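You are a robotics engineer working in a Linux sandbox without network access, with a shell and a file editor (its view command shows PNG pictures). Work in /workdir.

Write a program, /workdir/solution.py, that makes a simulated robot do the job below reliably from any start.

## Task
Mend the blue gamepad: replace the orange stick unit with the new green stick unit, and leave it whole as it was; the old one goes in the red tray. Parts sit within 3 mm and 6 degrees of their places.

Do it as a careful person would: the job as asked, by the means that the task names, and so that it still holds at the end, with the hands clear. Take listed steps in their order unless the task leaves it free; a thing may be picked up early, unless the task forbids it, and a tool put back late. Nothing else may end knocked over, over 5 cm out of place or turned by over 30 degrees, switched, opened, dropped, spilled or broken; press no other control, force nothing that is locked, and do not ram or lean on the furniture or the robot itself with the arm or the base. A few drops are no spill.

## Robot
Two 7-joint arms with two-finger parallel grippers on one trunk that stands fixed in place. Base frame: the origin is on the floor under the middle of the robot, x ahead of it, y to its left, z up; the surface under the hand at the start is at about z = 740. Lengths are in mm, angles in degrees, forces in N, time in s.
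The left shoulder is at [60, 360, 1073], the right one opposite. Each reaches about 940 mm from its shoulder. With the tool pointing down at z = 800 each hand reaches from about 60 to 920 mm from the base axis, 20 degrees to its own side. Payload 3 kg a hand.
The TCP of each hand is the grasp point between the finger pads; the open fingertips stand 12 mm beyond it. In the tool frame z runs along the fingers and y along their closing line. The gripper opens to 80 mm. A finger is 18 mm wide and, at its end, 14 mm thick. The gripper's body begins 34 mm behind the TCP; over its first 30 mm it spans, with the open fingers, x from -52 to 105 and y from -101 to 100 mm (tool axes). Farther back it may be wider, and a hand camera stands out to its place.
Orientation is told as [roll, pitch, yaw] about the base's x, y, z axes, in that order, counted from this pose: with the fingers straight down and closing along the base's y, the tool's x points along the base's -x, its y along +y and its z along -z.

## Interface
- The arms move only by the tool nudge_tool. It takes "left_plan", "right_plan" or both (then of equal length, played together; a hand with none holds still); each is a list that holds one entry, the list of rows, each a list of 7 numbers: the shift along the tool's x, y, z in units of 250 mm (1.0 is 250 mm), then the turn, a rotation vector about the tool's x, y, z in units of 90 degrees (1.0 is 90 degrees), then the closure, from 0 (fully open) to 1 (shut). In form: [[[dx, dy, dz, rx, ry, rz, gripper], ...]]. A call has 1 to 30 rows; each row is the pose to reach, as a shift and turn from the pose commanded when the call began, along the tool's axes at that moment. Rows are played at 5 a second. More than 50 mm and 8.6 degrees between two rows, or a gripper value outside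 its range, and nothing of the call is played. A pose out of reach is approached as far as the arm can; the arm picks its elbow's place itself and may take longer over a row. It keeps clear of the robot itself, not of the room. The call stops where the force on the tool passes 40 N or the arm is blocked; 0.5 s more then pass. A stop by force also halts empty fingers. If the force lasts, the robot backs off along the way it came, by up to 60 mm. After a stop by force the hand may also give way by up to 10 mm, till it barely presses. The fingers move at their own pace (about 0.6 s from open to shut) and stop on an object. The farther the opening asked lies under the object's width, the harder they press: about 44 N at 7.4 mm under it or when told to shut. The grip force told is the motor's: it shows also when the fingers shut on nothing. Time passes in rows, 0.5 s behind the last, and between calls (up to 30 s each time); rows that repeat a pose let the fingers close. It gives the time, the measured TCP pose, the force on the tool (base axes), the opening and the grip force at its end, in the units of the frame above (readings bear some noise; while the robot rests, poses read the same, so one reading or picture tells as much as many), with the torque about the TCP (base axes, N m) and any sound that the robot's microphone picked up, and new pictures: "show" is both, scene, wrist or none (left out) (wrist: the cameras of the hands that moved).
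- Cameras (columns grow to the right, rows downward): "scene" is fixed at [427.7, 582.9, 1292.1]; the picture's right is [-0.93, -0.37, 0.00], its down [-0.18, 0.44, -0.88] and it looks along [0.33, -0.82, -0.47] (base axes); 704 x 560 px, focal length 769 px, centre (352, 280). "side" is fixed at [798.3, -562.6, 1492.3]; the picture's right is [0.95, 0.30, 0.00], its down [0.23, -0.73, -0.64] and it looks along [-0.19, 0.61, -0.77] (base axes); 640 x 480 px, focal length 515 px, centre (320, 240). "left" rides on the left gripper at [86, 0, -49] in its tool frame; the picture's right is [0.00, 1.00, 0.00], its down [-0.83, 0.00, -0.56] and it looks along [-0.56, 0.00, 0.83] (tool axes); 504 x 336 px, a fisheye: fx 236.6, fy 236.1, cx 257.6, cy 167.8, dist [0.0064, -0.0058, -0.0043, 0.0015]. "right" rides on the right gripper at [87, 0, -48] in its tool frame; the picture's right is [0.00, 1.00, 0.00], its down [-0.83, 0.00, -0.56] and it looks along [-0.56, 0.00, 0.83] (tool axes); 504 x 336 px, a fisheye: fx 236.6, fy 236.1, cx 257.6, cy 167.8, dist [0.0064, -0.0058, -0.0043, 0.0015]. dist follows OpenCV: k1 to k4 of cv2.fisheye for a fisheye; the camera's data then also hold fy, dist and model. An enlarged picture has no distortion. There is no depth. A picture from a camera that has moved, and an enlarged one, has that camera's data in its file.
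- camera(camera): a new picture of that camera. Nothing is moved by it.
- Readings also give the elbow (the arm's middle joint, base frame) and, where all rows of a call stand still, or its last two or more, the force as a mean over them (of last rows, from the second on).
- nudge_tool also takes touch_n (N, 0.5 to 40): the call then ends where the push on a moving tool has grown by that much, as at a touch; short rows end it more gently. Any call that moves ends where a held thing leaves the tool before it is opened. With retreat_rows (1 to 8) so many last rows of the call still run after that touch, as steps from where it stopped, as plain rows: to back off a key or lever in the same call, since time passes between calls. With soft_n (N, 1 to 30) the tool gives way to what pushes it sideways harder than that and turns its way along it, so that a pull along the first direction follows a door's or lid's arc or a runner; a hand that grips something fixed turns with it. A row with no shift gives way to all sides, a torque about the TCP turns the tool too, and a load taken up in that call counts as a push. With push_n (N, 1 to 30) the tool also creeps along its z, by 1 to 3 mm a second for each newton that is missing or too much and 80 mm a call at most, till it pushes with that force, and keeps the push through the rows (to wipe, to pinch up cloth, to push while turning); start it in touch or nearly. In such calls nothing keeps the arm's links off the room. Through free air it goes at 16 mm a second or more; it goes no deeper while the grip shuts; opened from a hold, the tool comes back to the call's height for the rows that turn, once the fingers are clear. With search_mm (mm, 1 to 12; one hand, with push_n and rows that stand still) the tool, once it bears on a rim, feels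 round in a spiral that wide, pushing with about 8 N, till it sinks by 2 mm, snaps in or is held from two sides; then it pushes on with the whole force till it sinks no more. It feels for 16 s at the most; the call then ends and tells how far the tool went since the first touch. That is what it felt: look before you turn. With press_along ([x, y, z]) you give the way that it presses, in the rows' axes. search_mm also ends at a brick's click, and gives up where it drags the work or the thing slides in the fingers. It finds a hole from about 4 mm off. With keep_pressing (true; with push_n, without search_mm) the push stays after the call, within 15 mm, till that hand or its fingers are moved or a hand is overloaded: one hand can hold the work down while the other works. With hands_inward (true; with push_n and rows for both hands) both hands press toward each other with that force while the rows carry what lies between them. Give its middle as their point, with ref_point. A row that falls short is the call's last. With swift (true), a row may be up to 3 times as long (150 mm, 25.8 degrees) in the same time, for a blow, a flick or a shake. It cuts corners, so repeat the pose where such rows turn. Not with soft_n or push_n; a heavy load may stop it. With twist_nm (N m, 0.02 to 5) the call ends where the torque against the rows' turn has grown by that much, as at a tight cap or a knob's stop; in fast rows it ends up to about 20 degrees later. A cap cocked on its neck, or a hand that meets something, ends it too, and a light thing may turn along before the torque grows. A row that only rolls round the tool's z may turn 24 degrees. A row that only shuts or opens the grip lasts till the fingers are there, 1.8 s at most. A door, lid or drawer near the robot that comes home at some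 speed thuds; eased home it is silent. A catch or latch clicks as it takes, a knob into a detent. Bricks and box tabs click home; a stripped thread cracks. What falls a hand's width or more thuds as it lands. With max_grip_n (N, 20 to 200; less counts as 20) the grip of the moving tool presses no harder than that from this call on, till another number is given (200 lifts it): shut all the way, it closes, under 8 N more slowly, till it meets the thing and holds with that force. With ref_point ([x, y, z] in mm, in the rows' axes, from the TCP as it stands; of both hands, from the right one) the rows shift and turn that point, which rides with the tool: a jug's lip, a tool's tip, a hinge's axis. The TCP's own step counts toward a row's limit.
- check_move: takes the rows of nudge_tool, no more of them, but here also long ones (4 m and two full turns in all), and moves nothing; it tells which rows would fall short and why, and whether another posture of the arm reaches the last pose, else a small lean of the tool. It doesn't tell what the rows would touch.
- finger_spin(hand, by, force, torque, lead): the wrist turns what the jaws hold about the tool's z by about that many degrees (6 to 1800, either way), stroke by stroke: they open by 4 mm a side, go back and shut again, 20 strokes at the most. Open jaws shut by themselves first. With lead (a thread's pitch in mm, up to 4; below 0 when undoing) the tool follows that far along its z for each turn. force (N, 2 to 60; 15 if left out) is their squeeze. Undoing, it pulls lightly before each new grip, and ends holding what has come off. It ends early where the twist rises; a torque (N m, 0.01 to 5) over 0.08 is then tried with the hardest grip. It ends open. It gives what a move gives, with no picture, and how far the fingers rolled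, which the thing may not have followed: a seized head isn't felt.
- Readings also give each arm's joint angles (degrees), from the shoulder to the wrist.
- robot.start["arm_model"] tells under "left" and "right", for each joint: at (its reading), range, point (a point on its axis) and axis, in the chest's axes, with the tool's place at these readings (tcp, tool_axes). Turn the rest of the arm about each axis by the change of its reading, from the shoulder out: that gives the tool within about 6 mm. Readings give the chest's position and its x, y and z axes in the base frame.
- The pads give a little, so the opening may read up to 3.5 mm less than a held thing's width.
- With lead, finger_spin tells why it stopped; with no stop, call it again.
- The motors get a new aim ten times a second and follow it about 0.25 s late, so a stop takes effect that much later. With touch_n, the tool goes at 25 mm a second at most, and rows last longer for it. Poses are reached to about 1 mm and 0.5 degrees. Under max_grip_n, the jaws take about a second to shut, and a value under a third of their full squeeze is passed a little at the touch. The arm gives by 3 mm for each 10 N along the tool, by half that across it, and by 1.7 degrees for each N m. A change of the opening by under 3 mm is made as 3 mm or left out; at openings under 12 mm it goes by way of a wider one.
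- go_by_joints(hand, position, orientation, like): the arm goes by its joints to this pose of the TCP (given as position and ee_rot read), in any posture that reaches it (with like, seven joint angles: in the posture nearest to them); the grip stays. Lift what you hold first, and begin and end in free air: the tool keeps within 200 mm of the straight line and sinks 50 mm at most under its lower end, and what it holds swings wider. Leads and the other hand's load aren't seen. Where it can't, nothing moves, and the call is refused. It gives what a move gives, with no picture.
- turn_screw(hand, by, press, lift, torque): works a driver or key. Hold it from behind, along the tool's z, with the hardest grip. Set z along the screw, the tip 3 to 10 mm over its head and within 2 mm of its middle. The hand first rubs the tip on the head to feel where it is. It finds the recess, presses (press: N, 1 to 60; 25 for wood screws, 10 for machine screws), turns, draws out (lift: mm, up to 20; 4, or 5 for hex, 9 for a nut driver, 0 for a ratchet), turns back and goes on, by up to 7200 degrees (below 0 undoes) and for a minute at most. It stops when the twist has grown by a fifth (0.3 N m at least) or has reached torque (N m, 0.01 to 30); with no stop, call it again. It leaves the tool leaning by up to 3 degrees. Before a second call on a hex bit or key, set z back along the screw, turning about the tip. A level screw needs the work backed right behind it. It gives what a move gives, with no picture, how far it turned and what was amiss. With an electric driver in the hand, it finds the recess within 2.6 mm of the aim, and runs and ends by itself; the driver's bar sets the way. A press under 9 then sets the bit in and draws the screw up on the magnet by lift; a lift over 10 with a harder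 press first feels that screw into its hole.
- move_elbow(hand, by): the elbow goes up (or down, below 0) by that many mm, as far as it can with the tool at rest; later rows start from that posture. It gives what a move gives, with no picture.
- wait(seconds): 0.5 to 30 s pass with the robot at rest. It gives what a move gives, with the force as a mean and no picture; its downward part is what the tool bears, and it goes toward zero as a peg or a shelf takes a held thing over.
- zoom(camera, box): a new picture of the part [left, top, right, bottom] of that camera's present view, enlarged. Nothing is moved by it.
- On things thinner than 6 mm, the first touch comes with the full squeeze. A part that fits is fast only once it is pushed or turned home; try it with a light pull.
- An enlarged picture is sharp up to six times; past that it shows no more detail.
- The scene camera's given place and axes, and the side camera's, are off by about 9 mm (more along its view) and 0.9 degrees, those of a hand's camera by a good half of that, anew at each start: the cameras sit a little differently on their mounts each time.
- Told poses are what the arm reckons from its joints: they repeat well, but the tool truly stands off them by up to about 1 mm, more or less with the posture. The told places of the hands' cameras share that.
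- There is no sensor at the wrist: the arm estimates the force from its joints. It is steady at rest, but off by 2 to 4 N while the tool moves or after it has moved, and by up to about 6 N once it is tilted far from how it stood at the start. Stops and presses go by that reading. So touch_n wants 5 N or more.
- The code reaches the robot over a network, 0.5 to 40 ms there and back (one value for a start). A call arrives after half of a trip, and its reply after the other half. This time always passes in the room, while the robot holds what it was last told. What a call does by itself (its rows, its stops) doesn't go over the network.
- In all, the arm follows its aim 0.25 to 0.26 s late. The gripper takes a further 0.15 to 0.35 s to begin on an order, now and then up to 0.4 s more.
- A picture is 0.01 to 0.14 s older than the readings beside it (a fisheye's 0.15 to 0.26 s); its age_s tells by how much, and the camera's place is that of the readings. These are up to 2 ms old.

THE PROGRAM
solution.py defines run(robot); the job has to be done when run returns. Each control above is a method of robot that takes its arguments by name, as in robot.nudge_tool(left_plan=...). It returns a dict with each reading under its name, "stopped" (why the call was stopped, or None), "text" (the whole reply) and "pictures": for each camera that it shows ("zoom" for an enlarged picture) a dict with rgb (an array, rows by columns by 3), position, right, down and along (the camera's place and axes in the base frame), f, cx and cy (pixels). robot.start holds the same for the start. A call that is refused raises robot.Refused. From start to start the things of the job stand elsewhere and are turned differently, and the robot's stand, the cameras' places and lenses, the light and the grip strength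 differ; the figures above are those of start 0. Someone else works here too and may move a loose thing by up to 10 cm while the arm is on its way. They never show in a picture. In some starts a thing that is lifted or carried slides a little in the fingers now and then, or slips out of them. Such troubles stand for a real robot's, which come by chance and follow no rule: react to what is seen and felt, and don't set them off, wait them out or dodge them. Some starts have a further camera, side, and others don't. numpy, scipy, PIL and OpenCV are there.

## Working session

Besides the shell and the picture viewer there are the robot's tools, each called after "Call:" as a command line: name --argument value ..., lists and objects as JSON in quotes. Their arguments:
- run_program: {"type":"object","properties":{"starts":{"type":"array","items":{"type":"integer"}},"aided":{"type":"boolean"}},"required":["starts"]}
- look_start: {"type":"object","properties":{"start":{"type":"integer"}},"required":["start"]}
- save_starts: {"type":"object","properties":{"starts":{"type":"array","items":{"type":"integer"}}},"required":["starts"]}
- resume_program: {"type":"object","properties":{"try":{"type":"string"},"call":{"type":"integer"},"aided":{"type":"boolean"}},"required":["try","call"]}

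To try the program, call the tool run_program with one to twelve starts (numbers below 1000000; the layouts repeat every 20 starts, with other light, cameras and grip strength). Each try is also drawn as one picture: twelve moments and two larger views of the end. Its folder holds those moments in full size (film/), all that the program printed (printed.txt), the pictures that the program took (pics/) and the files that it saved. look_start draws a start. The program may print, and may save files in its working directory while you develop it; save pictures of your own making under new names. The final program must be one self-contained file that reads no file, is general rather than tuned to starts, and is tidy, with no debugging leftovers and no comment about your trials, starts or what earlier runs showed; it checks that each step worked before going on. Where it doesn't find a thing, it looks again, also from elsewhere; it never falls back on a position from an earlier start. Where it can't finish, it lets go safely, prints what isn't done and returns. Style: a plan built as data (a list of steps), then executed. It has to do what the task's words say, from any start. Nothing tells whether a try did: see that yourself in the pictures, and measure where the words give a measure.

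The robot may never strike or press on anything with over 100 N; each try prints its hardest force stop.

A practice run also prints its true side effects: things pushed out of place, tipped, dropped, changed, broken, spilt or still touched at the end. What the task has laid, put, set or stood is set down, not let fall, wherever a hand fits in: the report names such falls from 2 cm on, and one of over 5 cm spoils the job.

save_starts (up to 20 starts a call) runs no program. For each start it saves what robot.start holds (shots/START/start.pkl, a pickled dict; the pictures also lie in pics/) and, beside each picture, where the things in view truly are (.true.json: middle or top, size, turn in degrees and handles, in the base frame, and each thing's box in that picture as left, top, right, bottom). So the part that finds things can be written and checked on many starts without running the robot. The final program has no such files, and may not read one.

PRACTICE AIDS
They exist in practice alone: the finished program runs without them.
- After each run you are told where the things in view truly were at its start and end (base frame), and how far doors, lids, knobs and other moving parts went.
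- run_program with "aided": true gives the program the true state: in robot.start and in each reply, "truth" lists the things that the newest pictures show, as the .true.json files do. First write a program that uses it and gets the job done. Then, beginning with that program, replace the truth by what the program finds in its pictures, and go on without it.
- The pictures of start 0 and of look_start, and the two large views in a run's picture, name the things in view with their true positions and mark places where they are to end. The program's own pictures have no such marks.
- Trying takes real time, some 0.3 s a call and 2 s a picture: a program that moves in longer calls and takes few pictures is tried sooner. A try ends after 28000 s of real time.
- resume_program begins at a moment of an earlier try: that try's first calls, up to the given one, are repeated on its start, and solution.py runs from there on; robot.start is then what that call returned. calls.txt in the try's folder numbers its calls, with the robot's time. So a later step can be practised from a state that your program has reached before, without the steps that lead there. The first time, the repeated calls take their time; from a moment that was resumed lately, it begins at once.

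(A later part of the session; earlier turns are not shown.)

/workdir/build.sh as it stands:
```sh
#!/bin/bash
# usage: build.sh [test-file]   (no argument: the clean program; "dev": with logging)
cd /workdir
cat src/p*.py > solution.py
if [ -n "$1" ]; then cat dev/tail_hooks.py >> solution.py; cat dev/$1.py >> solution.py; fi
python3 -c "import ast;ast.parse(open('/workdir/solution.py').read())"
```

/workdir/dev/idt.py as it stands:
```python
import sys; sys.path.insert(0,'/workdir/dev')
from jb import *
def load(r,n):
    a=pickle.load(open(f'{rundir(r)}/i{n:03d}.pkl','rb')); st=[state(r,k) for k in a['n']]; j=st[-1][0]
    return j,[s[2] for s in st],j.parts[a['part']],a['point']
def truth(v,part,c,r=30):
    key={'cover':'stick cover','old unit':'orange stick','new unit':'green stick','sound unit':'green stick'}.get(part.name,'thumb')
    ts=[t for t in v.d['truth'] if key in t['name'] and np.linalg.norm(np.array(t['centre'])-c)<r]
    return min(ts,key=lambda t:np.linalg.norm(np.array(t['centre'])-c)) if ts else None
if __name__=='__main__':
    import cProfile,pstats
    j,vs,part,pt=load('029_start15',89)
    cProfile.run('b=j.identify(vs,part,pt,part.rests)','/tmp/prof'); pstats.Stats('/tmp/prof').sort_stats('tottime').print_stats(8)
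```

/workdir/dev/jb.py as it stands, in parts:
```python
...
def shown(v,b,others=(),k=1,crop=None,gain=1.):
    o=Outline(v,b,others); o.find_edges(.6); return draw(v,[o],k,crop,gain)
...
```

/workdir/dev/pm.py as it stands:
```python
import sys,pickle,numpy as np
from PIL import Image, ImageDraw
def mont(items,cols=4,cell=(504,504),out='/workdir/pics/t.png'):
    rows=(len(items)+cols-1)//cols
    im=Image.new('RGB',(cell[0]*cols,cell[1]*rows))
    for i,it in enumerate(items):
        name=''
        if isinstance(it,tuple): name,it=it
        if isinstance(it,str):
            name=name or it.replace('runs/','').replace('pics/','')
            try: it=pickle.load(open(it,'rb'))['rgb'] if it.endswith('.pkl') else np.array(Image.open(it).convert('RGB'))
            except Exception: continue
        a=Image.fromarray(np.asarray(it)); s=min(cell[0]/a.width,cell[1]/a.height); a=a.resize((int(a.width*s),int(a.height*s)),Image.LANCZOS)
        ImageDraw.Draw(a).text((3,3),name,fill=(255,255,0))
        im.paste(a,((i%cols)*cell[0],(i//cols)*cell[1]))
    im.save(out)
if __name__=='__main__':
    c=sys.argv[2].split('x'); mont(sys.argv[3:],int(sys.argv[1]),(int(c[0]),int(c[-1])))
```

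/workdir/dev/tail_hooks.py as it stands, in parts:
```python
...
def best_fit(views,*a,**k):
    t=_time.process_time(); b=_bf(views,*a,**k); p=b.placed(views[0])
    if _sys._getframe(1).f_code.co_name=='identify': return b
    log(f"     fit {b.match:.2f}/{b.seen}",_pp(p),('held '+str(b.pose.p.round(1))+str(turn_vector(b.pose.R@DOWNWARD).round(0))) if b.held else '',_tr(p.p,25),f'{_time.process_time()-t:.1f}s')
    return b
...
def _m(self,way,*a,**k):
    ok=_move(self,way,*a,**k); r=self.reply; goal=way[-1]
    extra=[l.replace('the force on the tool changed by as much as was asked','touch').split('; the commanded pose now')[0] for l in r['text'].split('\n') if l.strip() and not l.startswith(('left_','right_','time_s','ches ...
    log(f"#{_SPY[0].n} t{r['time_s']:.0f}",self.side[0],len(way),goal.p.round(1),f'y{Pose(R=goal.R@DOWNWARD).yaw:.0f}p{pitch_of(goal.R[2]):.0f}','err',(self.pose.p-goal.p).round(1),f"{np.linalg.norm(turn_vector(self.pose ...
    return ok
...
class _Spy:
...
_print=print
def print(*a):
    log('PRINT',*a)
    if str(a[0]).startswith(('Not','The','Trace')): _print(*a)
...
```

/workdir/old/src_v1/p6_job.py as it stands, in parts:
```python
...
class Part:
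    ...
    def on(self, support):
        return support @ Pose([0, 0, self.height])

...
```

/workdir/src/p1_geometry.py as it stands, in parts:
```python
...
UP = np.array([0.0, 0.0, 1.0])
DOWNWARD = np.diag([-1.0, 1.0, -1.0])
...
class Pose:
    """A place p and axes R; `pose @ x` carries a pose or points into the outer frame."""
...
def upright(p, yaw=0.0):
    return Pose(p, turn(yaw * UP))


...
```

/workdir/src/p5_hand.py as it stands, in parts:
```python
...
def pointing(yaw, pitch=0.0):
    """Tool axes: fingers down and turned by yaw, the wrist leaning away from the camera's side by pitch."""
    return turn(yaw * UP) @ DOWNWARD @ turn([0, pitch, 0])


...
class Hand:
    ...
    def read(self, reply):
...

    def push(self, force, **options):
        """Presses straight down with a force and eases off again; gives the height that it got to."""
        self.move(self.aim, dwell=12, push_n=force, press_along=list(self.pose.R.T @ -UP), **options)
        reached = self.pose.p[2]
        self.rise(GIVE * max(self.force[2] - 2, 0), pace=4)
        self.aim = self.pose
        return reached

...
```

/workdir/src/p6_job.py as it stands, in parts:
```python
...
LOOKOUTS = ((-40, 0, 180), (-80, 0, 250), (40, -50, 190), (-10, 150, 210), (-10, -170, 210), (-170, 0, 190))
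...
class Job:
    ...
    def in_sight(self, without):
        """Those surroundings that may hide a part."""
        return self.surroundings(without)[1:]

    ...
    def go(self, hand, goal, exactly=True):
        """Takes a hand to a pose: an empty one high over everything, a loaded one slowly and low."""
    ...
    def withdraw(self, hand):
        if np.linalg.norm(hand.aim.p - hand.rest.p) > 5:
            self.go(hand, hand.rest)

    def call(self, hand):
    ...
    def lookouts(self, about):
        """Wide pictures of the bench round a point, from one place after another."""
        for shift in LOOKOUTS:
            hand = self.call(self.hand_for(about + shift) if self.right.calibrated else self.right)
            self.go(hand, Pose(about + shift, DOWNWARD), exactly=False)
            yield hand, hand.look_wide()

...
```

```bash
cd /workdir && grep -n "" runs/033_start6/log.txt | sed -n '/jolt tray/,+75p' | cut -c1-220; tail -12 runs/033_start6/log.txt | cut -c1-250
```

```text
190:@@@@@ jolt tray [-31.  77.   0.   0.   0.  10.]
191:#278 t262 r 9 [675.1 -65.9 803.8] y-0p-1 err [ 0.7 -0.1 -0.8] 0.2 F [-2  1  0] o 4.9 g 37.9  
192:  view 45 right see_tray<put
193:!!!!! the tray is not where it was
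194:PRINT Hitch: the tray is not where it was
195:#283 t266 r 3 [675.3 -65.9 819.6] y-0p-1 err [ 0.7 -0.1 -0.3] 0.2 F [1 0 0] o 4.9 g 38.2  
196:#284 t268 r 13 [588.9  49.9 997.1] y0p0 err [  62.1  -84.1 -128.1] 0.7 F [ 1 -1  0] o 0.0 g 28.2  ['stopped in row 5 (right hand): the held thing left the tool; the commanded pose is now the measured one']
197:!!!!! the right hand did not get where it was sent
198:PRINT Hitch: the right hand did not get where it was sent
199:#287 t272 r 7 [588.9  49.9 997.1] y0p0 err [-0.  -0.2  0. ] 0.2 F [0 0 0] o 0.0 g 27.4  
200:  view 46 right lookouts<<genexpr>
201:     fit 0.93/240 [649.8  50.6 746.5] y-0.1 t0.0
202:#290 t275 r 6 [620.5  49.8 851.5] y-0p0 err [-0.   0.4 -0. ] 0.1 F [-1  0 -1] o 0.0 g 27.7  
203:  view 47 right see_gamepad<visit_gamepad
204:     fit 0.85/428 [629.1  50.  746.6] y-0.1 t0.0
205:===== old unit tray
206:#293 t278 r 5 [611.  -33.7 926.5] y0p0 err [0.1 0.1 0.4] 0.2 F [1 0 1] o 0.0 g 27.7  
207:  view 48 right lookouts<search
208:  view 49 right candidates:old_unit<search
209:     ident 0.68/154 [664.3 -51.7 765.1] y11 t5 orange[667,-52,761]y-77t0 0.9s
210:  view 50 right candidates:old_unit<search
211:     ident 0.72/156 [665.8 -51.7 762.9] y13 t9 orange[667,-52,761]y-77t0 1.0s
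212:#300 t286 r 9 [665.8 -51.7 805.8] y-45p-15 err [-0.2 -0.5 -0.1] 0.3 F [1 2 0] o 0.0 g 28.0  
213:#301 t288 r 1 [665.8 -51.8 805.8] y-45p-15 err [-0.2 -0.4  0. ] 0.2 F [1 2 0] o 79.9 g 0.1  
214:  view 51 right examine:old_unit<search
215:#304 t293 r 15 [665.8 -51.7 805.8] y45p-15 err [0.2 0.9 0.3] 0.1 F [ 1 -1  1] o 79.9 g 0.0  
216:  view 52 right examine:old_unit<search
217:     ident 0.39/314 [655.8 -42.9 771. ] y2 t8 orange[667,-52,761]y-77t0 2.9s
218:#307 t301 r 15 [664.3 -51.7 808. ] y-45p-15 err [0.3 0.1 0.6] 0.4 F [-1  1  0] o 79.9 g 0.1  
219:  view 53 right examine:old_unit<search
220:#310 t306 r 15 [664.3 -51.7 808. ] y45p-15 err [ 0.2 -0.2  0.1] 0.1 F [2 0 0] o 79.9 g 0.1  
221:  view 54 right examine:old_unit<search
222:     ident 0.43/303 [657.  -43.1 770.3] y12 t3 orange[667,-52,761]y-77t0 2.7s
223:#313 t312 r 9 [571.  -33.7 996.5] y0p0 err [-0.1 -0.8  0.2] 0.1 F [ 0 -3  0] o 79.9 g 0.1  
224:  view 55 right lookouts<search
225:  view 56 right candidates:old_unit<search
226:     ident 0.89/166 [666.5 -52.2 762.7] y13 t0 orange[667,-52,761]y-77t0 1.0s
227:#318 t318 r 9 [666.5 -52.2 805.6] y-45p-15 err [-0.5 -0.1 -0. ] 0.1 F [ 1 -1  1] o 79.9 g 0.1  
228:  view 57 right examine:old_unit<search
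229:#321 t323 r 15 [666.5 -52.2 805.6] y45p-15 err [-0.2  0.4 -0.4] 0.2 F [0 1 1] o 79.9 g 0.1  
230:  view 58 right examine:old_unit<search
231:     ident 0.38/300 [657.  -43.1 770.3] y15 t3 orange[667,-52,761]y-77t0 3.2s
232:#324 t330 r 9 [691.  -83.7 936.5] y0p0 err [0.1 0.3 0.2] 0.1 F [ 0  2 -1] o 79.9 g 0.1  
233:  view 59 right lookouts<search
234:  view 60 right candidates:old_unit<search
235:     ident 0.90/163 [664.9 -52.7 767.4] y13 t5 orange[667,-52,761]y-77t0 1.0s
236:#329 t335 r 9 [664.9 -52.7 810.3] y-45p-15 err [ 0.  -0.3  0.1] 0.2 F [ 0  0 -2] o 79.9 g 0.1  
237:  view 61 right examine:old_unit<search
238:#332 t340 r 15 [664.9 -52.7 810.3] y45p-15 err [ 0.4 -0.3 -0.2] 0.2 F [ 0  0 -1] o 79.9 g 0.0  
239:  view 62 right examine:old_unit<search
240:     ident 0.32/217 [654.5 -33.9 755.4] y169 t89 orange[667,-52,761]y-77t0 2.4s
241:#335 t346 r 9 [641.  116.3 956.5] y0p0 err [-0.5  0.3 -0.4] 0.4 F [ 0 -1  0] o 79.9 g 0.2  
242:  view 63 right lookouts<search
243:  view 64 right candidates:old_unit<search
244:     ident 0.75/181 [665.6 -51.9 762.7] y13 t1 orange[667,-52,761]y-77t0 1.2s
245:  view 65 right candidates:old_unit<search
246:     ident 0.31/86 [ 751.7 -109.2  766.3] y172 t21  1.1s
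247:#342 t354 r 9 [665.6 -51.9 805.6] y-45p-15 err [ 0.2  0.2 -0.4] 0.3 F [-1  2  0] o 79.9 g 0.1  
248:  view 66 right examine:old_unit<search
249:#345 t359 r 15 [665.6 -51.9 805.6] y45p-15 err [-0.3  0.2  0. ] 0.1 F [1 0 1] o 79.9 g 0.1  
250:  view 67 right examine:old_unit<search
251:     ident 0.42/302 [657.2 -43.1 770.1] y12 t3 orange[667,-52,761]y-77t0 3.5s
252:#348 t366 r 9 [ 641.  -203.7  956.5] y0p0 err [-0.2  0.4 -0.4] 0.1 F [ 2  0 -2] o 79.9 g 0.0  
253:  view 68 right lookouts<search
254:  view 69 right candidates:old_unit<search
255:     ident 0.71/175 [667.5 -51.1 760.8] y13 t0 orange[667,-52,761]y-77t0 0.9s
256:  view 70 right candidates:old_unit<search
257:     ident 0.80/175 [666.6 -52.5 763. ] y13 t0 orange[667,-52,761]y-77t0 0.9s
258:  view 71 right candidates:old_unit<search
259:     ident 0.00/83 [ 704. -201.  756.] y14 t95  0.7s
260:  view 72 right candidates:old_unit<search
261:     ident 0.29/183 [ 701.6 -215.3  763.6] y42 t30  1.0s
262:#359 t378 r 9 [666.6 -52.5 805.9] y-45p-15 err [-0.4  0.3 -0.1] 0.2 F [0 0 1] o 79.9 g 0.1  
263:  view 73 right examine:old_unit<search
264:#362 t383 r 15 [666.6 -52.5 805.9] y45p-15 err [ 0.2 -0.  -0.2] 0.0 F [0 2 1] o 79.9 g 0.1  
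265:  view 74 right examine:old_unit<search
     ident 0.40/192 [651.3 -35.8 755.5] y177 t99 orange[667,-52,761]y-77t0 2.9s
#868 t1215 r 15 [668.1 -52.9 804. ] y-45p-15 err [ 0.1  0.6 -0.4] 0.4 F [0 0 2] o 79.9 g 0.1  
  view 262 right examine:old_unit<search
#871 t1220 r 15 [668.1 -52.9 804. ] y45p-15 err [-0.3 -0.  -0.3] 0.3 F [2 0 3] o 79.9 g 0.1  
  view 263 right examine:old_unit<search
     ident 0.28/338 [648.3 -55.8 781.7] y173 t12  3.1s
!!!!! the old unit is nowhere to be seen
PRINT Hitch: the old unit is nowhere to be seen
#876 t1228 r 6 [668.  -52.9 843.9] y45p-15 err [-0.1 -0.2 -0.4] 0.3 F [ 0 -1 -2] o 79.9 g 0.0  
#877 t1234 r 14 [ 480. -430. 1000.] y0p0 err [ 9.8 22.3 -8.9] 3.2 F [-2  2  2] o 79.9 g 0.0  ['the right forearm leant on something, up to 80 N', 'hardest press of base, trunk or arm so far: 76 N', 'stops so far: 1', 'stopped in row 14 (right hand): 
!!!!! the right hand did not get where it was sent
PRINT Not done: put the orange unit in the tray; fit the green unit; check the other unit; snap the cover on; put on the left thumb grip; put on the right thumb grip; check the left thumb grip; check the tray; take the hands away
```

```bash
cd /workdir && grep -A1 "see_gamepad" runs/033_start13/log.txt | grep -v "^--" | paste - - | cut -c1-140; sed -n '/===== cover board/,/===== old/p' runs/033_start13/log.txt | cut -c1-200
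```

```text
  view 6 right see_gamepad<visit_gamepad	     fit 0.93/718 [629.2 -49.6 746.7] y0.0 t0.0
  view 15 right see_gamepad<line_up	     fit 0.92/639 [629.1 -49.6 747. ] y0.0 t0.0
  view 19 right see_gamepad<line_up	     fit 0.11/623 [625.9 -28.7 747.2] y10.5 t0.0
  view 21 right see_gamepad<visit_gamepad	     fit 0.93/680 [628.8 -49.4 746.7] y-0.0 t0.0
  view 22 right see_gamepad<line_up	     fit 0.94/632 [628.9 -50.1 747.3] y0.0 t0.0
  view 26 right see_gamepad<visit_gamepad	     fit 0.92/626 [629.  -49.3 746.8] y0.0 t0.0
  view 27 right see_gamepad<line_up	     fit 0.89/557 [629.1 -50.  746.9] y0.1 t0.0
  view 32 right see_gamepad<tell_units_apart	     fit 0.79/601 [628.8 -49.6 746.8] y-0.0 t0.0
  view 33 right see_gamepad<line_up	     fit 0.71/584 [628.8 -49.7 747.2] y-0.1 t0.0
  view 37 right see_gamepad<visit_gamepad	     fit 0.79/423 [629.1 -49.6 746.9] y-0.0 t0.0
  view 43 right see_gamepad<put	     fit 0.14/448 [643.1 -43.9 747.3] y7.7 t0.0
  view 45 right see_gamepad<visit_gamepad	     fit 0.78/424 [629.  -49.3 746.6] y-0.1 t0.0
  view 46 right see_gamepad<put	     fit 0.90/449 [628.7 -49.5 746.9] y-0.1 t0.0
  view 52 right see_gamepad<put	     fit 0.09/574 [670.8 -68.5 746.8] y1.7 t0.0
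  view 54 right see_gamepad<visit_gamepad	     fit 0.74/316 [632.5 -32.1 746.8] y-2.3 t0.0
  view 55 right see_gamepad<put	     fit 0.71/587 [633.  -32.9 746.7] y-2.4 t0.0
  view 61 right see_gamepad<put	     fit 0.01/649 [675.5   2.7 746.8] y-6.0 t0.0
  view 63 right see_gamepad<visit_gamepad	     fit 0.92/640 [633.2 -32.3 746.8] y-2.1 t0.0
  view 64 right see_gamepad<put	     fit 0.95/631 [633.1 -32.9 746.9] y-2.0 t0.0
  view 70 right see_gamepad<put	     fit 0.91/638 [633.2 -32.9 746.8] y-2.1 t0.0
===== cover board
@@@@@ jolt take [ 6. 12.  0.  0.  0.  1.]
#118 t140 r 14 [624.4 -38.  852.3] y1p0 err [ 0.1  0.4 -0.5] 0.2 F [0 0 0] o 36.1 g 0.1  
  view 26 right see_gamepad<visit_gamepad
     fit 0.92/626 [629.  -49.3 746.8] y0.0 t0.0
#121 t145 r 14 [ 480. -430. 1000.] y0p0 err [-0.4 -0.5 -0.4] 0.2 F [ 0  2 -1] o 36.1 g 0.1  
#122 t148 l 1 [ 480.2  430.  1000.1] y0p0 err [ 0.4 -0.2  0. ] 0.1 F [ 0  0 -1] o 0.0 g 27.1  
#123 t152 l 16 [610.9  65.6 906.6] y90p60 err [-0.1 -0.1 -0.2] 0.1 F [0 0 1] o 0.0 g 26.6  
#124 t153 l 4 [610.9   5.6 794.6] y90p60 err [ 0.3 -0.3  0. ] 0.2 F [0 1 0] o 0.0 g 26.5  
#125 t155 l 4 [610.9   5.6 783.6] y90p60 err [ 0.5 -0.6  2.1] 0.2 F [ 0 -2  1] o 0.0 g 26.6 touch_n=5 ['stopped in row 5 (left hand): touch']
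#126 t157 l 1 [611.4   5.  785.7] y90p60 err [ 2.5 -0.6 -0.3] 0.8 F [ 0 -1 24] o 0.0 g 26.9 push_n=24 keep_pressing=True 
#128 t161 r 15 [629.  -49.3 804.3] y90p-15 err [ 0.3  0.2 -0.2] 0.1 F [0 0 2] o 36.1 g 0.0  
#129 t163 r 1 [629.1 -49.2 804.2] y90p-15 err [-0.2  0.   0.2] 0.2 F [0 0 2] o 58.2 g 0.0  
  view 27 right see_gamepad<line_up
     fit 0.89/557 [629.1 -50.  746.9] y0.1 t0.0
#133 t165 r 1 [629.1 -50.  799.4] y90p-15 err [-0.1 -0.2  0.2] 0.3 F [-1  0  2] o 58.2 g 0.1  
#134 t166 r 3 [629.1 -50.  787. ] y90p-15 err [-0.3 -0.2 -0. ] 0.3 F [-1  0  2] o 58.2 g 0.0 touch_n=8 
#135 t168 r 1 [629.  -50.1 787. ] y90p-15 err [-0.2  0.2  0.6] 0.2 F [-2  2  4] o 43.5 g 33.8 max_grip_n=45 
#136 t170 r 4 [629.1 -50.  799. ] y90p-15 err [-0.3 -0.3 -0.2] 0.2 F [-1  0 -1] o 43.5 g 34.4  ['heard: pop']
#137 t171 r 3 [629.1 -50.  823. ] y90p-15 err [0.5 0.  0.3] 0.3 F [-2  0 -2] o 43.5 g 34.0  
#138 t172 l 4 [613.9   4.4 813.4] y90p61 err [ -1.9   0.3 -12.3] 0.8 F [-1 -1 -3] o 0.0 g 26.0  
#139 t174 l 3 [612.   64.7 901.1] y90p60 err [-0.7  0.5  0.2] 0.0 F [ 1 -1  0] o 0.0 g 26.6  
#140 t178 l 16 [ 480.  430. 1000.] y0p0 err [-0.7  0.4 -0.4] 0.1 F [ 3 -2  0] o 0.0 g 26.3  
  view 28 right see_load:cover<take
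     fit 0.87/294 [629.9 -50.3 821.3] y0.4 t0.2 held [ 0.6 -0.1  1.5][12. 12. 89.] stick[630,-50,806]y-90t0 0.1s
#145 t182 r 10 [ 559.6 -182.6  784.3] y90p-15 err [ 0.4 -0.3 -0.9] 0.3 F [-1  0  1] o 43.5 g 33.9  
  view 29 right see_load:cover<put
     fit 0.91/294 [ 560.3 -183.   781.9] y0.3 t0.2 held [ 0.5 -0.1  1.5][12. 12. 90.] stick[560,-183,766]y-90t0 0.1s
#149 t184 r 1 [ 559.6 -182.7  781.4] y90p-15 err [ 0.5 -0.1  0. ] 0.3 F [-1 -1  2] o 43.5 g 34.1  
#150 t185 r 3 [ 559.6 -182.7  770.9] y90p-15 err [0.4 0.2 2. ] 0.3 F [0 1 1] o 43.5 g 33.6 touch_n=7 ['stopped in row 4 (right hand): touch']
#151 t187 r 1 [ 560.  -182.5  772.9] y90p-15 err [0. 0. 0.] 0.0 F [0 1 0] o 58.4 g 0.0  
#152 t188 r 2 [ 560.  -182.5  789.3] y90p-15 err [-0.1 -0.2 -0.6] 0.0 F [-1  1 -1] o 58.4 g 0.2  
  view 30 right see_part:cover<release
     fit 1.00/353 [ 560.1 -182.5  770.8] y0.4 t0.0  stick[560,-183,755]y-90t0 0.1s
#155 t193 r 15 [629.1 -50.  831.9] y0p0 err [ 0.2 -0.1  0.3] 0.1 F [-1  0  0] o 58.4 g 0.1  
  view 31 right tell_units_apart
  view 32 right see_gamepad<tell_units_apart
     fit 0.79/601 [628.8 -49.6 746.8] y-0.0 t0.0
===== old unit tray
```

```bash
cd /workdir && cat dev/idshow.py; cat dev/ideval.py | head -50; python3 dev/jb.py 4 400 033_start6= r49 r51 r52 r56 r57 r58 r60 r62
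```

```text
import sys; sys.path.insert(0,'/workdir/dev')
from idt import *
ims=[]
for a in sys.argv[3:]:
    if '=' in a: r=a.rstrip('='); continue
    j,vs,part,pt=load(r,int(a)); b=j.identify(vs,part,pt,part.rests)
    if len(vs)==2 and b.match<0.85: b=max(b,j.identify(vs,part,pt,(20,42,66,114,138,160)),key=Body.evidence)
    for v in vs: ims.append((f'{a} {b.match:.2f} t{b.pose.tilt:.0f}',shown(v,b,j.in_sight(part),1,None,1.5)))
mont(ims,int(sys.argv[1]),(int(sys.argv[2]),)*2)
import sys; sys.path.insert(0,'/workdir/dev')
from idt import *
def cases(runs,two=None):
    for r in runs:
        for f in sorted(glob.glob(f'/workdir/runs/{r}/i*.pkl')):
            a=pickle.load(open(f,'rb'))
            if isinstance(a['n'],list) and (two is None or (len(a['n'])==2)==two): yield r,int(f[-7:-4]),a
def one(c):
    r,n,a=c; j,vs,part,pt=load(r,n); t0=time.process_time()
    b=j.identify(vs,part,pt,part.rests)
    m0=b.match
    if len(vs)==2 and b.match<0.85: b=max(b,j.identify(vs,part,pt,(20,42,66,114,138,160)),key=Body.evidence)
    cen=b.pose@part.centre; t=truth(vs[-1],part,cen,18)
    return f"{r[4:]}/{n} {part.name[:5]:5} {m0:.2f} {b.match:.2f}/{b.seen} t{b.pose.tilt:.0f} "+(f"err {np.linalg.norm(cen-t['centre']):.1f} true t{t['tilt']}" if t else 'FALSE')+f' {time.process_time()-t0:.0f}s'
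if __name__=='__main__':
    from multiprocessing import Pool
    cs=list(cases(sys.argv[2:],sys.argv[1]=='2')); seen=[]; keep=[]
    for c in cs:
        k=(c[0],c[2]['part'],tuple((c[2]['point']/8).round()))
        if k not in seen and not (c[0]=='029_start15' and c[1]>112): seen.append(k); keep.append(c)
    print(len(keep))
    with Pool(2) as p:
        for l in p.imap(one,keep): print(l,flush=True)
```

View /workdir/pics/t.png

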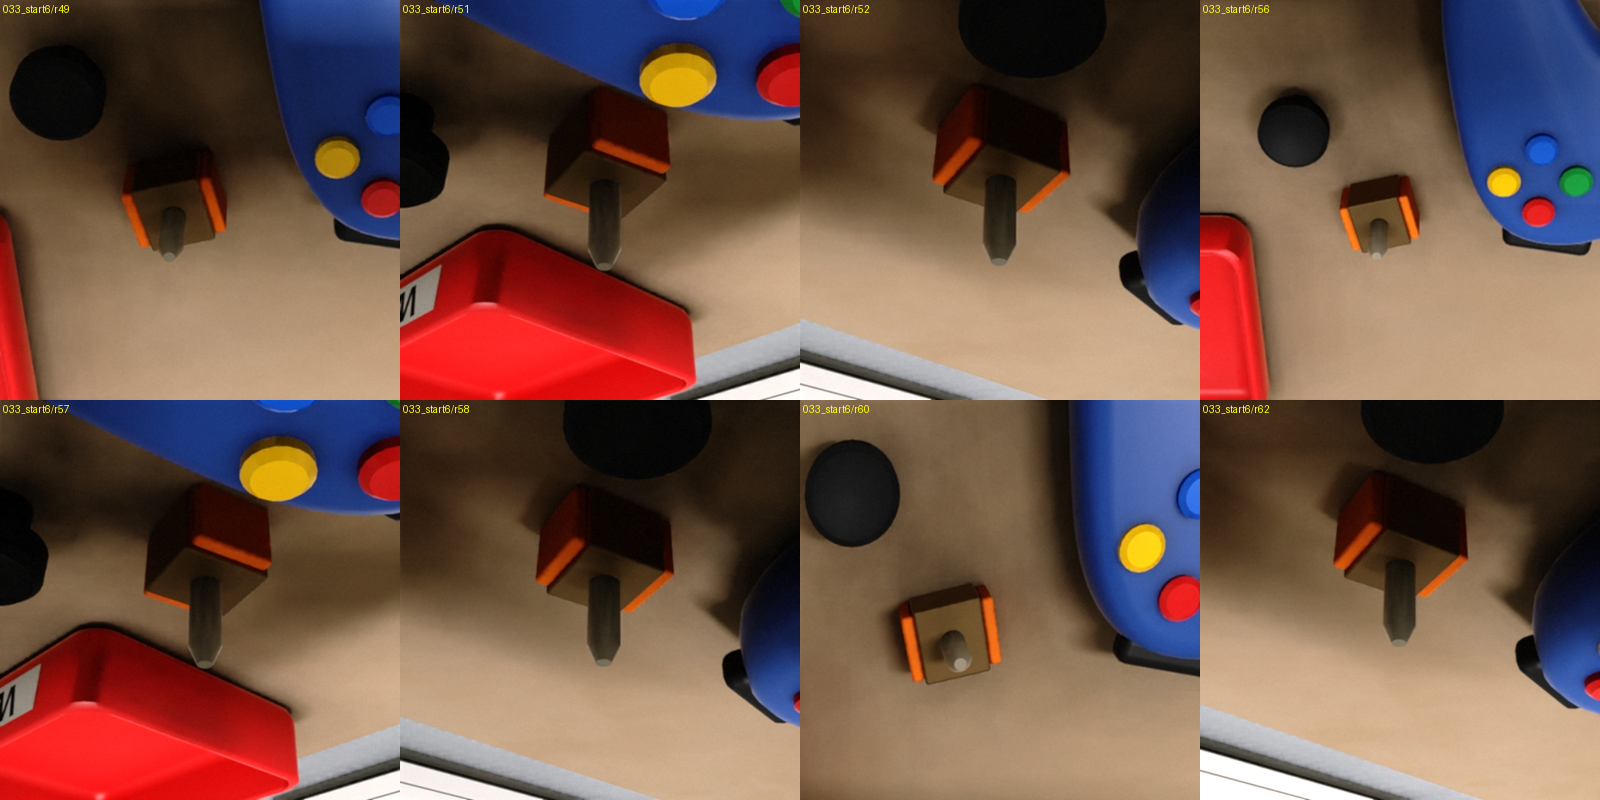

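View /workdir/runs/033_start6/film.png

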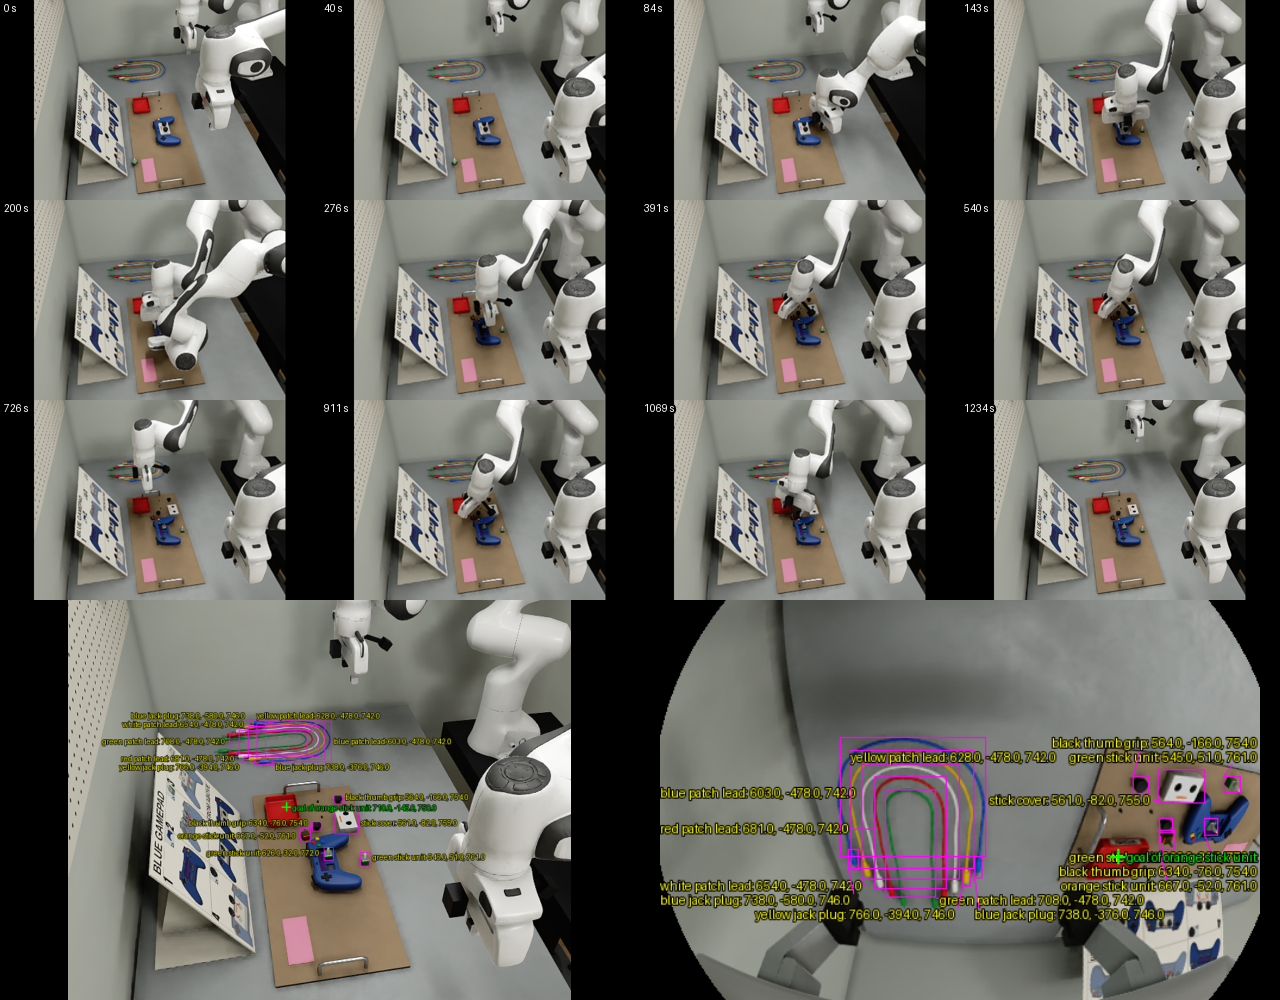

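```bash
cd /workdir && grep -l "leant" runs/*/log.txt runs/*/printed.txt 2>/dev/null; grep -h "leant" runs/*/log.txt | cut -c1-400; tail -5 runs/033_start6/calls.txt | cut -c1-300; ls runs/033_start6/film; python3 - <<'EOF'
import pickle,json,glob
st=pickle.load(open('/workdir/shots/6/start.pkl','rb'))
print(st.keys()); print(st['right_elbow'],st['right_joint angles'] if 'right_joint angles' in st else '')
for j in st['arm_model']['right'].items(): print(j)
EOF
```

```text
runs/033_start6/log.txt
#877 t1234 r 14 [ 480. -430. 1000.] y0p0 err [ 9.8 22.3 -8.9] 3.2 F [-2  2  2] o 79.9 g 0.0  ['the right forearm leant on something, up to 80 N', 'hardest press of base, trunk or arm so far: 76 N', 'stops so far: 1', 'stopped in row 14 (right hand): the arm was blocked (forearm on something outside); the commanded pose is now the measured one']
873 1221.3 s zoom
874 1225.5 s wait
875 1226.5 s wait
876 1228.4 s nudge_tool
877 1233.8 s nudge_tool
00_0s.png
01_40s.png
02_84s.png
03_143s.png
04_200s.png
05_276s.png
06_391s.png
07_540s.png
08_726s.png
09_911s.png
10_1069s.png
11_1234s.png
dict_keys(['stopped', 'text', 'time_s', 'left_position', 'left_ee_rot', 'left_ft_force', 'left_ft_torque', 'left_opening', 'left_finger_force', 'left_joint angles', 'left_elbow', 'right_position', 'right_ee_rot', 'right_ft_force', 'right_ft_torque', 'right_opening', 'right_finger_force', 'right_joint angles', 'right_elbow', 'chest position', 'chest axes', 'pictures', 'arm_model'])
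[85.0, -342.2, 1397.8] [20.7, -9.3, 5.6, 128.1, 1.0, 61.2, 25.7]
('at', [20.69, -9.34, 5.6, 128.15, 1.04, 61.16, 25.72])
('range', [[-164.0, 164.0], [-99.0, 99.0], [-164.0, 164.0], [6.0, 174.0], [-164.0, 164.0], [-33.0, 179.0], [-209.0, 119.0]])
('point', [[60.0, -360.0, 0.0], [60.0, -360.0, 0.0], [12.0, -378.1, 311.8], [85.0, -342.0, 325.1], [423.2, -177.4, 212.2], [423.2, -177.4, 212.2], [502.5, -139.2, 105.1]])
('axis', [[0.0, 0.0, 1.0], [-0.3532, 0.9355, 0.0], [-0.1519, -0.0573, 0.9867], [-0.4417, 0.897, -0.0159], [0.7892, 0.3801, -0.4824], [-0.4339, 0.901, 0.0], [-0.0001, 0.0, -1.0]])
('slides', [False, False, False, False, False, False, False])
('tcp', [502.5, -139.2, 5.1])
('tool_axes', [[-1.0, 0.0001, 0.0001], [0.0001, 1.0, 0.0], [-0.0001, 0.0, -1.0]])
```

```bash
cd /workdir && python3 - <<'EOF'
import sys; sys.path.insert(0,'dev')
from pm import mont
import glob
f=sorted(glob.glob('runs/033_start6/film/*'))
mont([f[-1],f[-2],'shots/6/pics/000_scene.png' if glob.glob('shots/6/pics/000_scene.png') else f[0]]+glob.glob('runs/033_start6/pics/000_right.png'),2,(704,560))
EOF
```

```text
(no output)
```

View /workdir/pics/t.png

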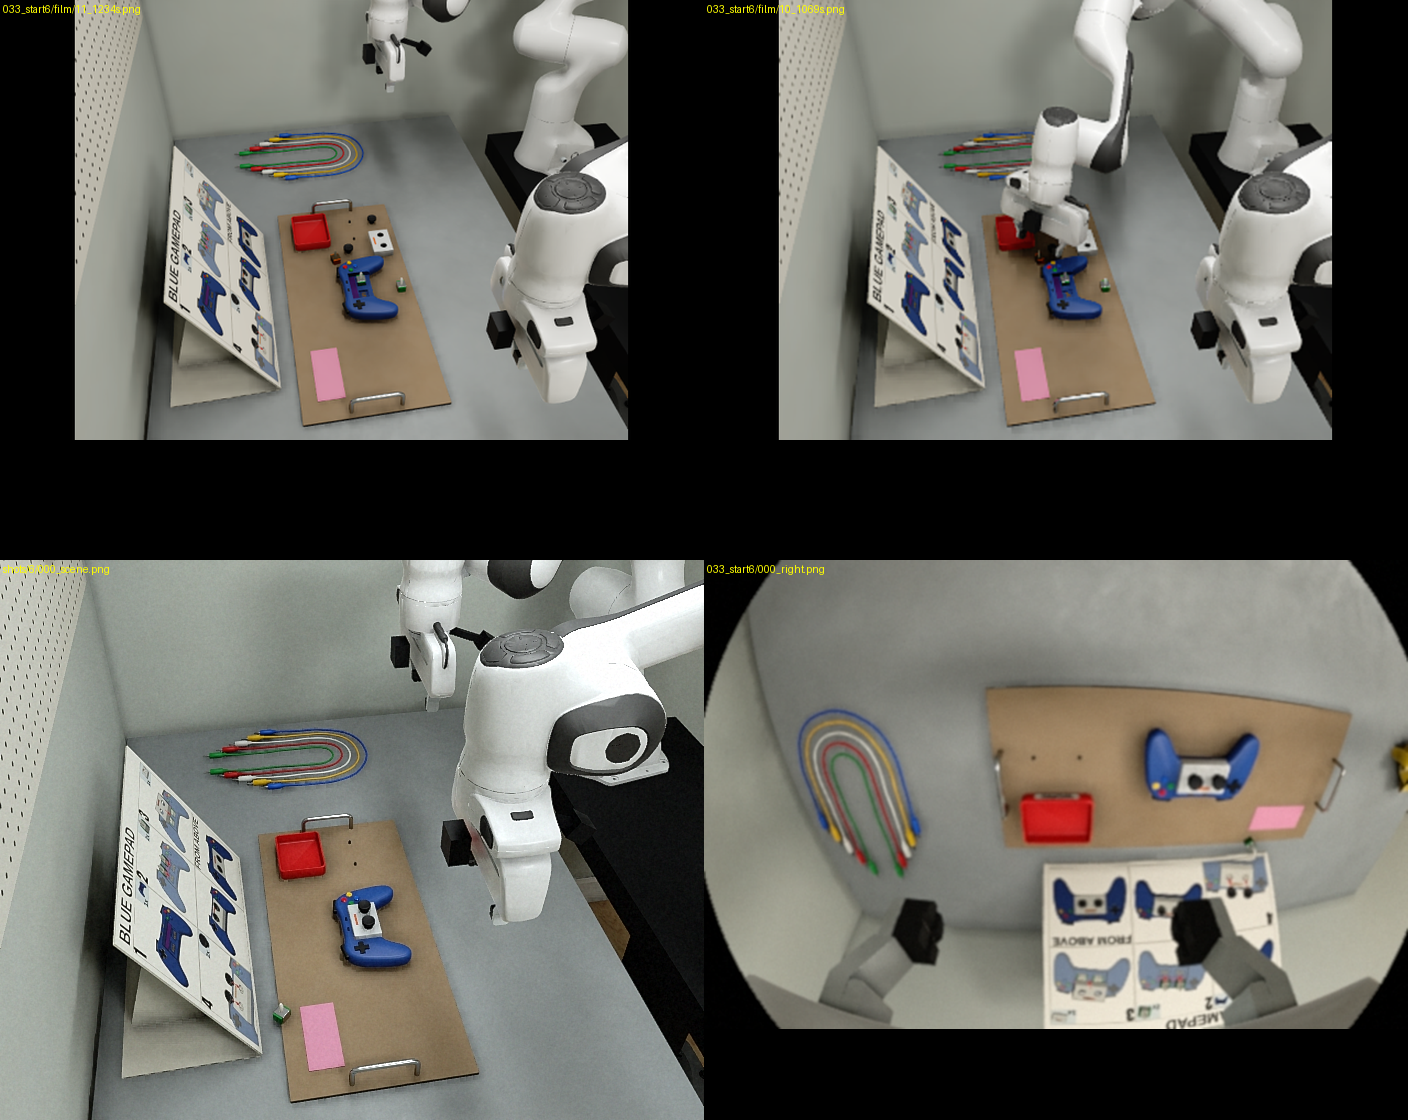

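```bash
cd /workdir && cat > dev/elbow.py <<'EOF'

def run(robot):
    job=Job(robot); job.gamepad=upright([629,0,746]); 
    def rep(h,tag):
        r=h.reply; _print(tag,h.side[0],f"t{r['time_s']:.0f}",np.round(r[h.side+'_elbow']).astype(int),np.round(r[h.side+'_joint angles']).astype(int),r['stopped'] or '')
    _SPY[0]=_Spy(robot)
    for h in job.hands: rep(h,'start'); job.withdraw(h); rep(h,'rest')
    h=job.right; point=np.array([666,-52,800.])
    for k in range(10):
        job.go(h,Pose(point+LOOKOUTS[k%6],DOWNWARD),exactly=False)
        for yaw in (-45,45): job.go(h,Pose(point+60*UP,pointing(yaw,-15)),exactly=False)
        if k%2: rep(h,f'loop{k}')
    job.go(h,Pose(point+LOOKOUTS[0],DOWNWARD),exactly=False); rep(h,'look')
    for by in (300,300):
        h.read(robot.move_elbow(hand='right',by=by)); rep(h,'raised'); _print([l for l in h.reply['text'].split('\n') if not l.startswith(('left_','right_','chest','time'))], (h.pose.p-h.aim.p).round(1))
    job.withdraw(h); rep(h,'rest')
EOF
./build.sh elbow
```

```text
(no output)
```

Call:
run_program --starts '[4]' --aided true

```text
start 4: the program ran to its end; ended at 102 s after 36 calls; force stops 0; side effects: none; picture: runs/034_start4/film.png
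truly, at the start (base frame, mm): green stick unit middle [817.0, 111.0, 761.0], turned 168.0 degrees; black thumb grip middle [676.0, -82.0, 787.0], turned -90.0 degrees; black thumb grip middle [676.0, -117.0, 787.0], turned -90.0 degrees; stick cover middle [679.0, -100.0, 771.0], turned -90.0 degrees; mend tray top [760.0, -295.0, 750.0], turned -90.0 degrees; blue gamepad middle [672.0, -100.0, 760.0], turned -90.0 degrees; yellow cloth middle [649.0, 451.0, 763.0], its own corners [[648.0, 458.0, 741.0], [619.0, 357.0, 741.0], [632.0, 427.0, 800.0], [670.0, 569.0, 741.0]], 22% lying open; red tray middle [760.0, -295.0, 757.0], turned -90.0 degrees; brown work board middle [700.0, -100.0, 762.0], turned -90.0 degrees; blue patch lead middle [653.0, -628.0, 742.0]; yellow patch lead middle [678.0, -628.0, 742.0]; blue jack plug middle [788.0, -526.0, 746.0], turned -90.0 degrees; white patch lead middle [704.0, -628.0, 742.0]; red patch lead middle [731.0, -628.0, 742.0]
truly, at the end (base frame, mm): green stick unit middle [817.0, 111.0, 761.0], turned 168.0 degrees; black thumb grip middle [676.0, -82.0, 787.0], turned -90.0 degrees; black thumb grip middle [676.0, -117.0, 787.0], turned -90.0 degrees; stick cover middle [679.0, -100.0, 771.0], turned -90.0 degrees; mend tray top [760.0, -295.0, 750.0], turned -90.0 degrees; yellow cloth middle [649.0, 451.0, 763.0], its own corners [[648.0, 458.0, 741.0], [619.0, 357.0, 741.0], [632.0, 427.0, 800.0], [670.0, 569.0, 741.0]], 22% lying open; blue patch lead middle [653.0, -628.0, 742.0]; yellow patch lead middle [678.0, -628.0, 742.0]; white patch lead middle [704.0, -628.0, 742.0]; red tray middle [760.0, -295.0, 757.0], turned -90.0 degrees; red patch lead middle [731.0, -628.0, 742.0]; blue jack plug middle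 [788.0, -526.0, 746.0], turned -90.0 degrees; green patch lead middle [758.0, -628.0, 742.0]; yellow jack plug middle [816.0, -544.0, 746.0], turned -90.0 degrees
start l t0 [ 145  328 1387] [ 15   2   6 128   0  50  22] 
rest l t3 [  53  375 1399] [  1 -16 -10 147  -4  49  -7] 
start r t0 [  67 -361 1400] [ -3 -14   0 136   0  58  -3] 
rest r t4 [  54 -365 1400] [ -6 -16  -4 147  -1  48  -8] 
loop1 r t23 [ 321 -350 1268] [ -9  41  36 107 -36  28   3] 
loop3 r t41 [ 329 -367 1259] [-13  44  42 106 -43  31   7] 
loop5 r t58 [ 340 -397 1237] [-21  50  51 105 -54  36  13] 
loop7 r t76 [ 342 -404 1232] [-22  51  53 105 -57  38  14] 
loop9 r t94 [ 342 -403 1232] [-22  51  53 105 -57  38  14] 
look r t96 [ 290 -369 1305] [-20  35  57 101 -34  62  49] 
raised r t98 [ 258 -318 1329] [ -1  25  33 102 -16  57  39] 
['right hand out of reach, approached as far as the arm can: row 1'] [ 0.  -0.2 -0.5]
raised r t99 [ 242 -289 1335] [ 15  22  15 103  -7  56  33] 
['right hand out of reach, approached as far as the arm can: row 1'] [ 0.  -0.3 -0.4]
rest r t102 [  55 -364 1400] [ -6 -16  -3 147  -1  48  -9]
```

```bash
cd /workdir && cat > dev/elbow2.py <<'EOF'

def run(robot):
    def rep(r,tag):
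        _print(tag,f"t{r['time_s']:.0f}",np.round(r['right_position']),np.round(r['right_ee_rot']),np.round(r['right_elbow']).astype(int),np.round(r['right_joint angles']).astype(int),r['stopped'] or '')
    rep(robot.start,'start')
    for by in (300,300,300):
        rep(robot.move_elbow(hand='right',by=by),'raised')
EOF
./build.sh elbow2
```

```text
(no output)
```

Call:
resume_program --try "033_start6" --call 876 --aided true

```text
start 6: the program ran to its end; ended at 1232 s after 3 calls; force stops 0; side effects: none; picture: runs/035_start6/film.png
truly, at the start (base frame, mm): green stick unit middle [777.0, 193.0, 761.0], turned 45.0 degrees; black thumb grip middle [626.0, 68.0, 787.0], turned -90.0 degrees; black thumb grip middle [626.0, 33.0, 787.0], turned -90.0 degrees; stick cover middle [629.0, 50.0, 771.0], turned -90.0 degrees; mend tray top [710.0, -145.0, 750.0], turned -90.0 degrees; red tray middle [710.0, -145.0, 757.0], turned -90.0 degrees; blue gamepad middle [622.0, 50.0, 760.0], turned -90.0 degrees; brown work board middle [650.0, 50.0, 762.0], turned -90.0 degrees; yellow cloth middle [599.0, 601.0, 763.0], its own corners [[598.0, 608.0, 741.0], [569.0, 507.0, 741.0], [582.0, 577.0, 800.0], [620.0, 719.0, 741.0]], 22% lying open
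truly, at the end (base frame, mm): green stick unit middle [545.0, 51.0, 761.0], turned 90.0 degrees; green stick unit middle [626.0, 32.0, 772.0], turned -90.0 degrees; black thumb grip middle [634.0, -76.0, 754.0], turned -90.0 degrees; black thumb grip middle [564.0, -166.0, 754.0], turned -90.0 degrees; stick cover middle [561.0, -82.0, 755.0], turned -90.0 degrees; orange stick unit middle [667.0, -52.0, 761.0], turned -77.0 degrees; mend tray top [710.0, -145.0, 750.0], turned -90.0 degrees; red tray middle [710.0, -145.0, 757.0], turned -90.0 degrees; blue gamepad middle [622.0, 50.0, 760.0], turned -90.0 degrees; brown work board middle [650.0, 50.0, 762.0], turned -90.0 degrees; blue gamepad leaflet middle [910.0, 42.0, 873.0], turned -89.0 degrees; yellow cloth middle [599.0, 601.0, 763.0], its own corners [[598.0, 608.0, 741.0], [569.0, 507.0, 741.0], [582.0, 577.0, 800.0], [620.0, 719.0, 741.0]], 22% lying open; blue jack plug middle [738.0, -376.0, 746.0], turned -90.0 degrees; yellow jack plug middle [766.0, -394.0, 746.0], turned -90.0 degrees; white jack plug middle [794.0, -412.0, 746.0], turned -90.0 degrees; red jack plug middle [823.0, -430.0, 746.0], turned -90.0 degrees
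start t1228 [668. -53. 844.] [  0. -15.  45.] [ 347 -400 1223] [-21  53  51 104 -57  37  14] 
raised t1230 [668. -53. 844.] [  0. -15.  45.] [ 309 -300 1276] [  7  38  19 108 -14  23 -11] 
raised t1231 [668. -53. 844.] [  0. -15.  45.] [ 294 -268 1282] [ 19  36   8 108   2  23 -21] 
raised t1232 [668. -53. 844.] [  0. -15.  45.] [ 294 -268 1282] [ 19  36   8 108   1  23 -21]
```

```bash
cd /workdir && python3 - <<'EOF'
def sub(path, old, new):
    s=open(path).read(); assert s.count(old)==1,(path,old,s.count(old)); open(path,'w').write(s.replace(old,new))
sub('src/p5_hand.py',
"""    def push(self, force, **options):
""",
"""    def raise_elbow(self):
        \"\"\"Brings the elbow over the arm, so that it does not swing out sideways as the arm folds.\"\"\"
        for _ in range(3):
            height = self.reply[self.side + '_elbow'][2]
            with suppress(self.robot.Refused):
                self.read(self.robot.move_elbow(hand=self.side, by=100))
            if self.reply[self.side + '_elbow'][2] < height + 15:
                break

    def push(self, force, **options):
""")
sub('src/p6_job.py',
"""            self.go(hand, hand.rest)
""",
"""            hand.raise_elbow()
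            self.go(hand, hand.rest)
""")
sub('src/p6_job.py',
"""            self.go(hand, Pose(about + shift, DOWNWARD), exactly=False)
""",
"""            hand.raise_elbow()
            self.go(hand, Pose(about + shift, DOWNWARD), exactly=False)
""")
sub('dev/tail_hooks.py',"""'o',self.opening,""","""'E',np.round(r[self.side+'_elbow']).astype(int),'o',self.opening,""")
EOF
cat dev/idt.py; cat dev/smoke.py; cat > /tmp/t.py <<'EOF'
import sys; sys.path.insert(0,'/workdir/dev')
from idt import *
ims=[]
for n in (51,57,61):
    j,vs,part,pt=load('033_start6',n)
    g=part.on(upright([666.7,-52.2,j.level],13))
    for slack in (0,3,6,10,18):
        b=best_fit(vs,part.solids,[g,g],(9,9,3,9,9,9),slack,j.in_sight(part)); print(n,slack,round(b.match,2),b.seen,b.pose@part.centre,b.pose.tilt)
    b=best_fit(vs,part.solids,[g],(9,9,3,9,9,9),4,j.in_sight(part))
    for v in vs: ims.append((f'{n} {b.match:.2f}',shown(v,b,j.in_sight(part),1,None,1.5)))
mont(ims[:4],4,(400,400))
EOF
python3 /tmp/t.py
```

```text
import sys; sys.path.insert(0,'/workdir/dev')
from jb import *
def load(r,n):
    a=pickle.load(open(f'{rundir(r)}/i{n:03d}.pkl','rb')); st=[state(r,k) for k in a['n']]; j=st[-1][0]
    return j,[s[2] for s in st],j.parts[a['part']],a['point']
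def truth(v,part,c,r=30):
    key={'cover':'stick cover','old unit':'orange stick','new unit':'green stick','sound unit':'green stick'}.get(part.name,'thumb')
    ts=[t for t in v.d['truth'] if key in t['name'] and np.linalg.norm(np.array(t['centre'])-c)<r]
    return min(ts,key=lambda t:np.linalg.norm(np.array(t['centre'])-c)) if ts else None
if __name__=='__main__':
    import cProfile,pstats
    j,vs,part,pt=load('029_start15',89)
    cProfile.run('b=j.identify(vs,part,pt,part.rests)','/tmp/prof'); pstats.Stats('/tmp/prof').sort_stats('tottime').print_stats(8)
import pickle,runpy,os,tempfile
os.chdir(tempfile.mkdtemp())
class R:
    start=pickle.load(open('/workdir/shots/0/start.pkl','rb'))
    class Refused(Exception): pass
    def __getattr__(s,n): return lambda **k: dict(s.start,stopped=None,text='')
runpy.run_path('/workdir/solution.py')['run'](R())
51 0 0.72 304 [666.57 -52.33 761.69] 0.7156742182623069
51 3 0.72 304 [666.57 -52.33 761.69] 0.7008294934429997
51 6 0.71 304 [666.57 -52.34 761.69] 0.6921850187157367
51 10 0.71 304 [666.57 -52.34 761.69] 0.7037694395926077
51 18 0.39 298 [657.61 -42.64 770.96] 13.368012643989408
57 0 0.77 304 [666.64 -52.31 761.71] 0.3948420370667948
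57 3 0.78 303 [666.66 -52.3  761.69] 0.39616715806446395
57 6 0.77 304 [666.65 -52.3  761.69] 0.38347013707504357
57 10 0.77 303 [666.65 -52.3  761.69] 0.3996393200114977
57 18 0.39 301 [657.03 -43.11 770.25] 2.6052848452822044
61 0 0.72 311 [666.8  -52.16 761.16] 0.6342306708431371
61 3 0.73 311 [666.81 -52.16 761.13] 0.6706731511269138
61 6 0.72 311 [666.81 -52.16 761.14] 0.669379665857917
61 10 0.72 311 [666.81 -52.16 761.13] 0.6608149113625348
61 18 0.32 240 [660.22 -35.5  762.39] 9.706473847847386
```

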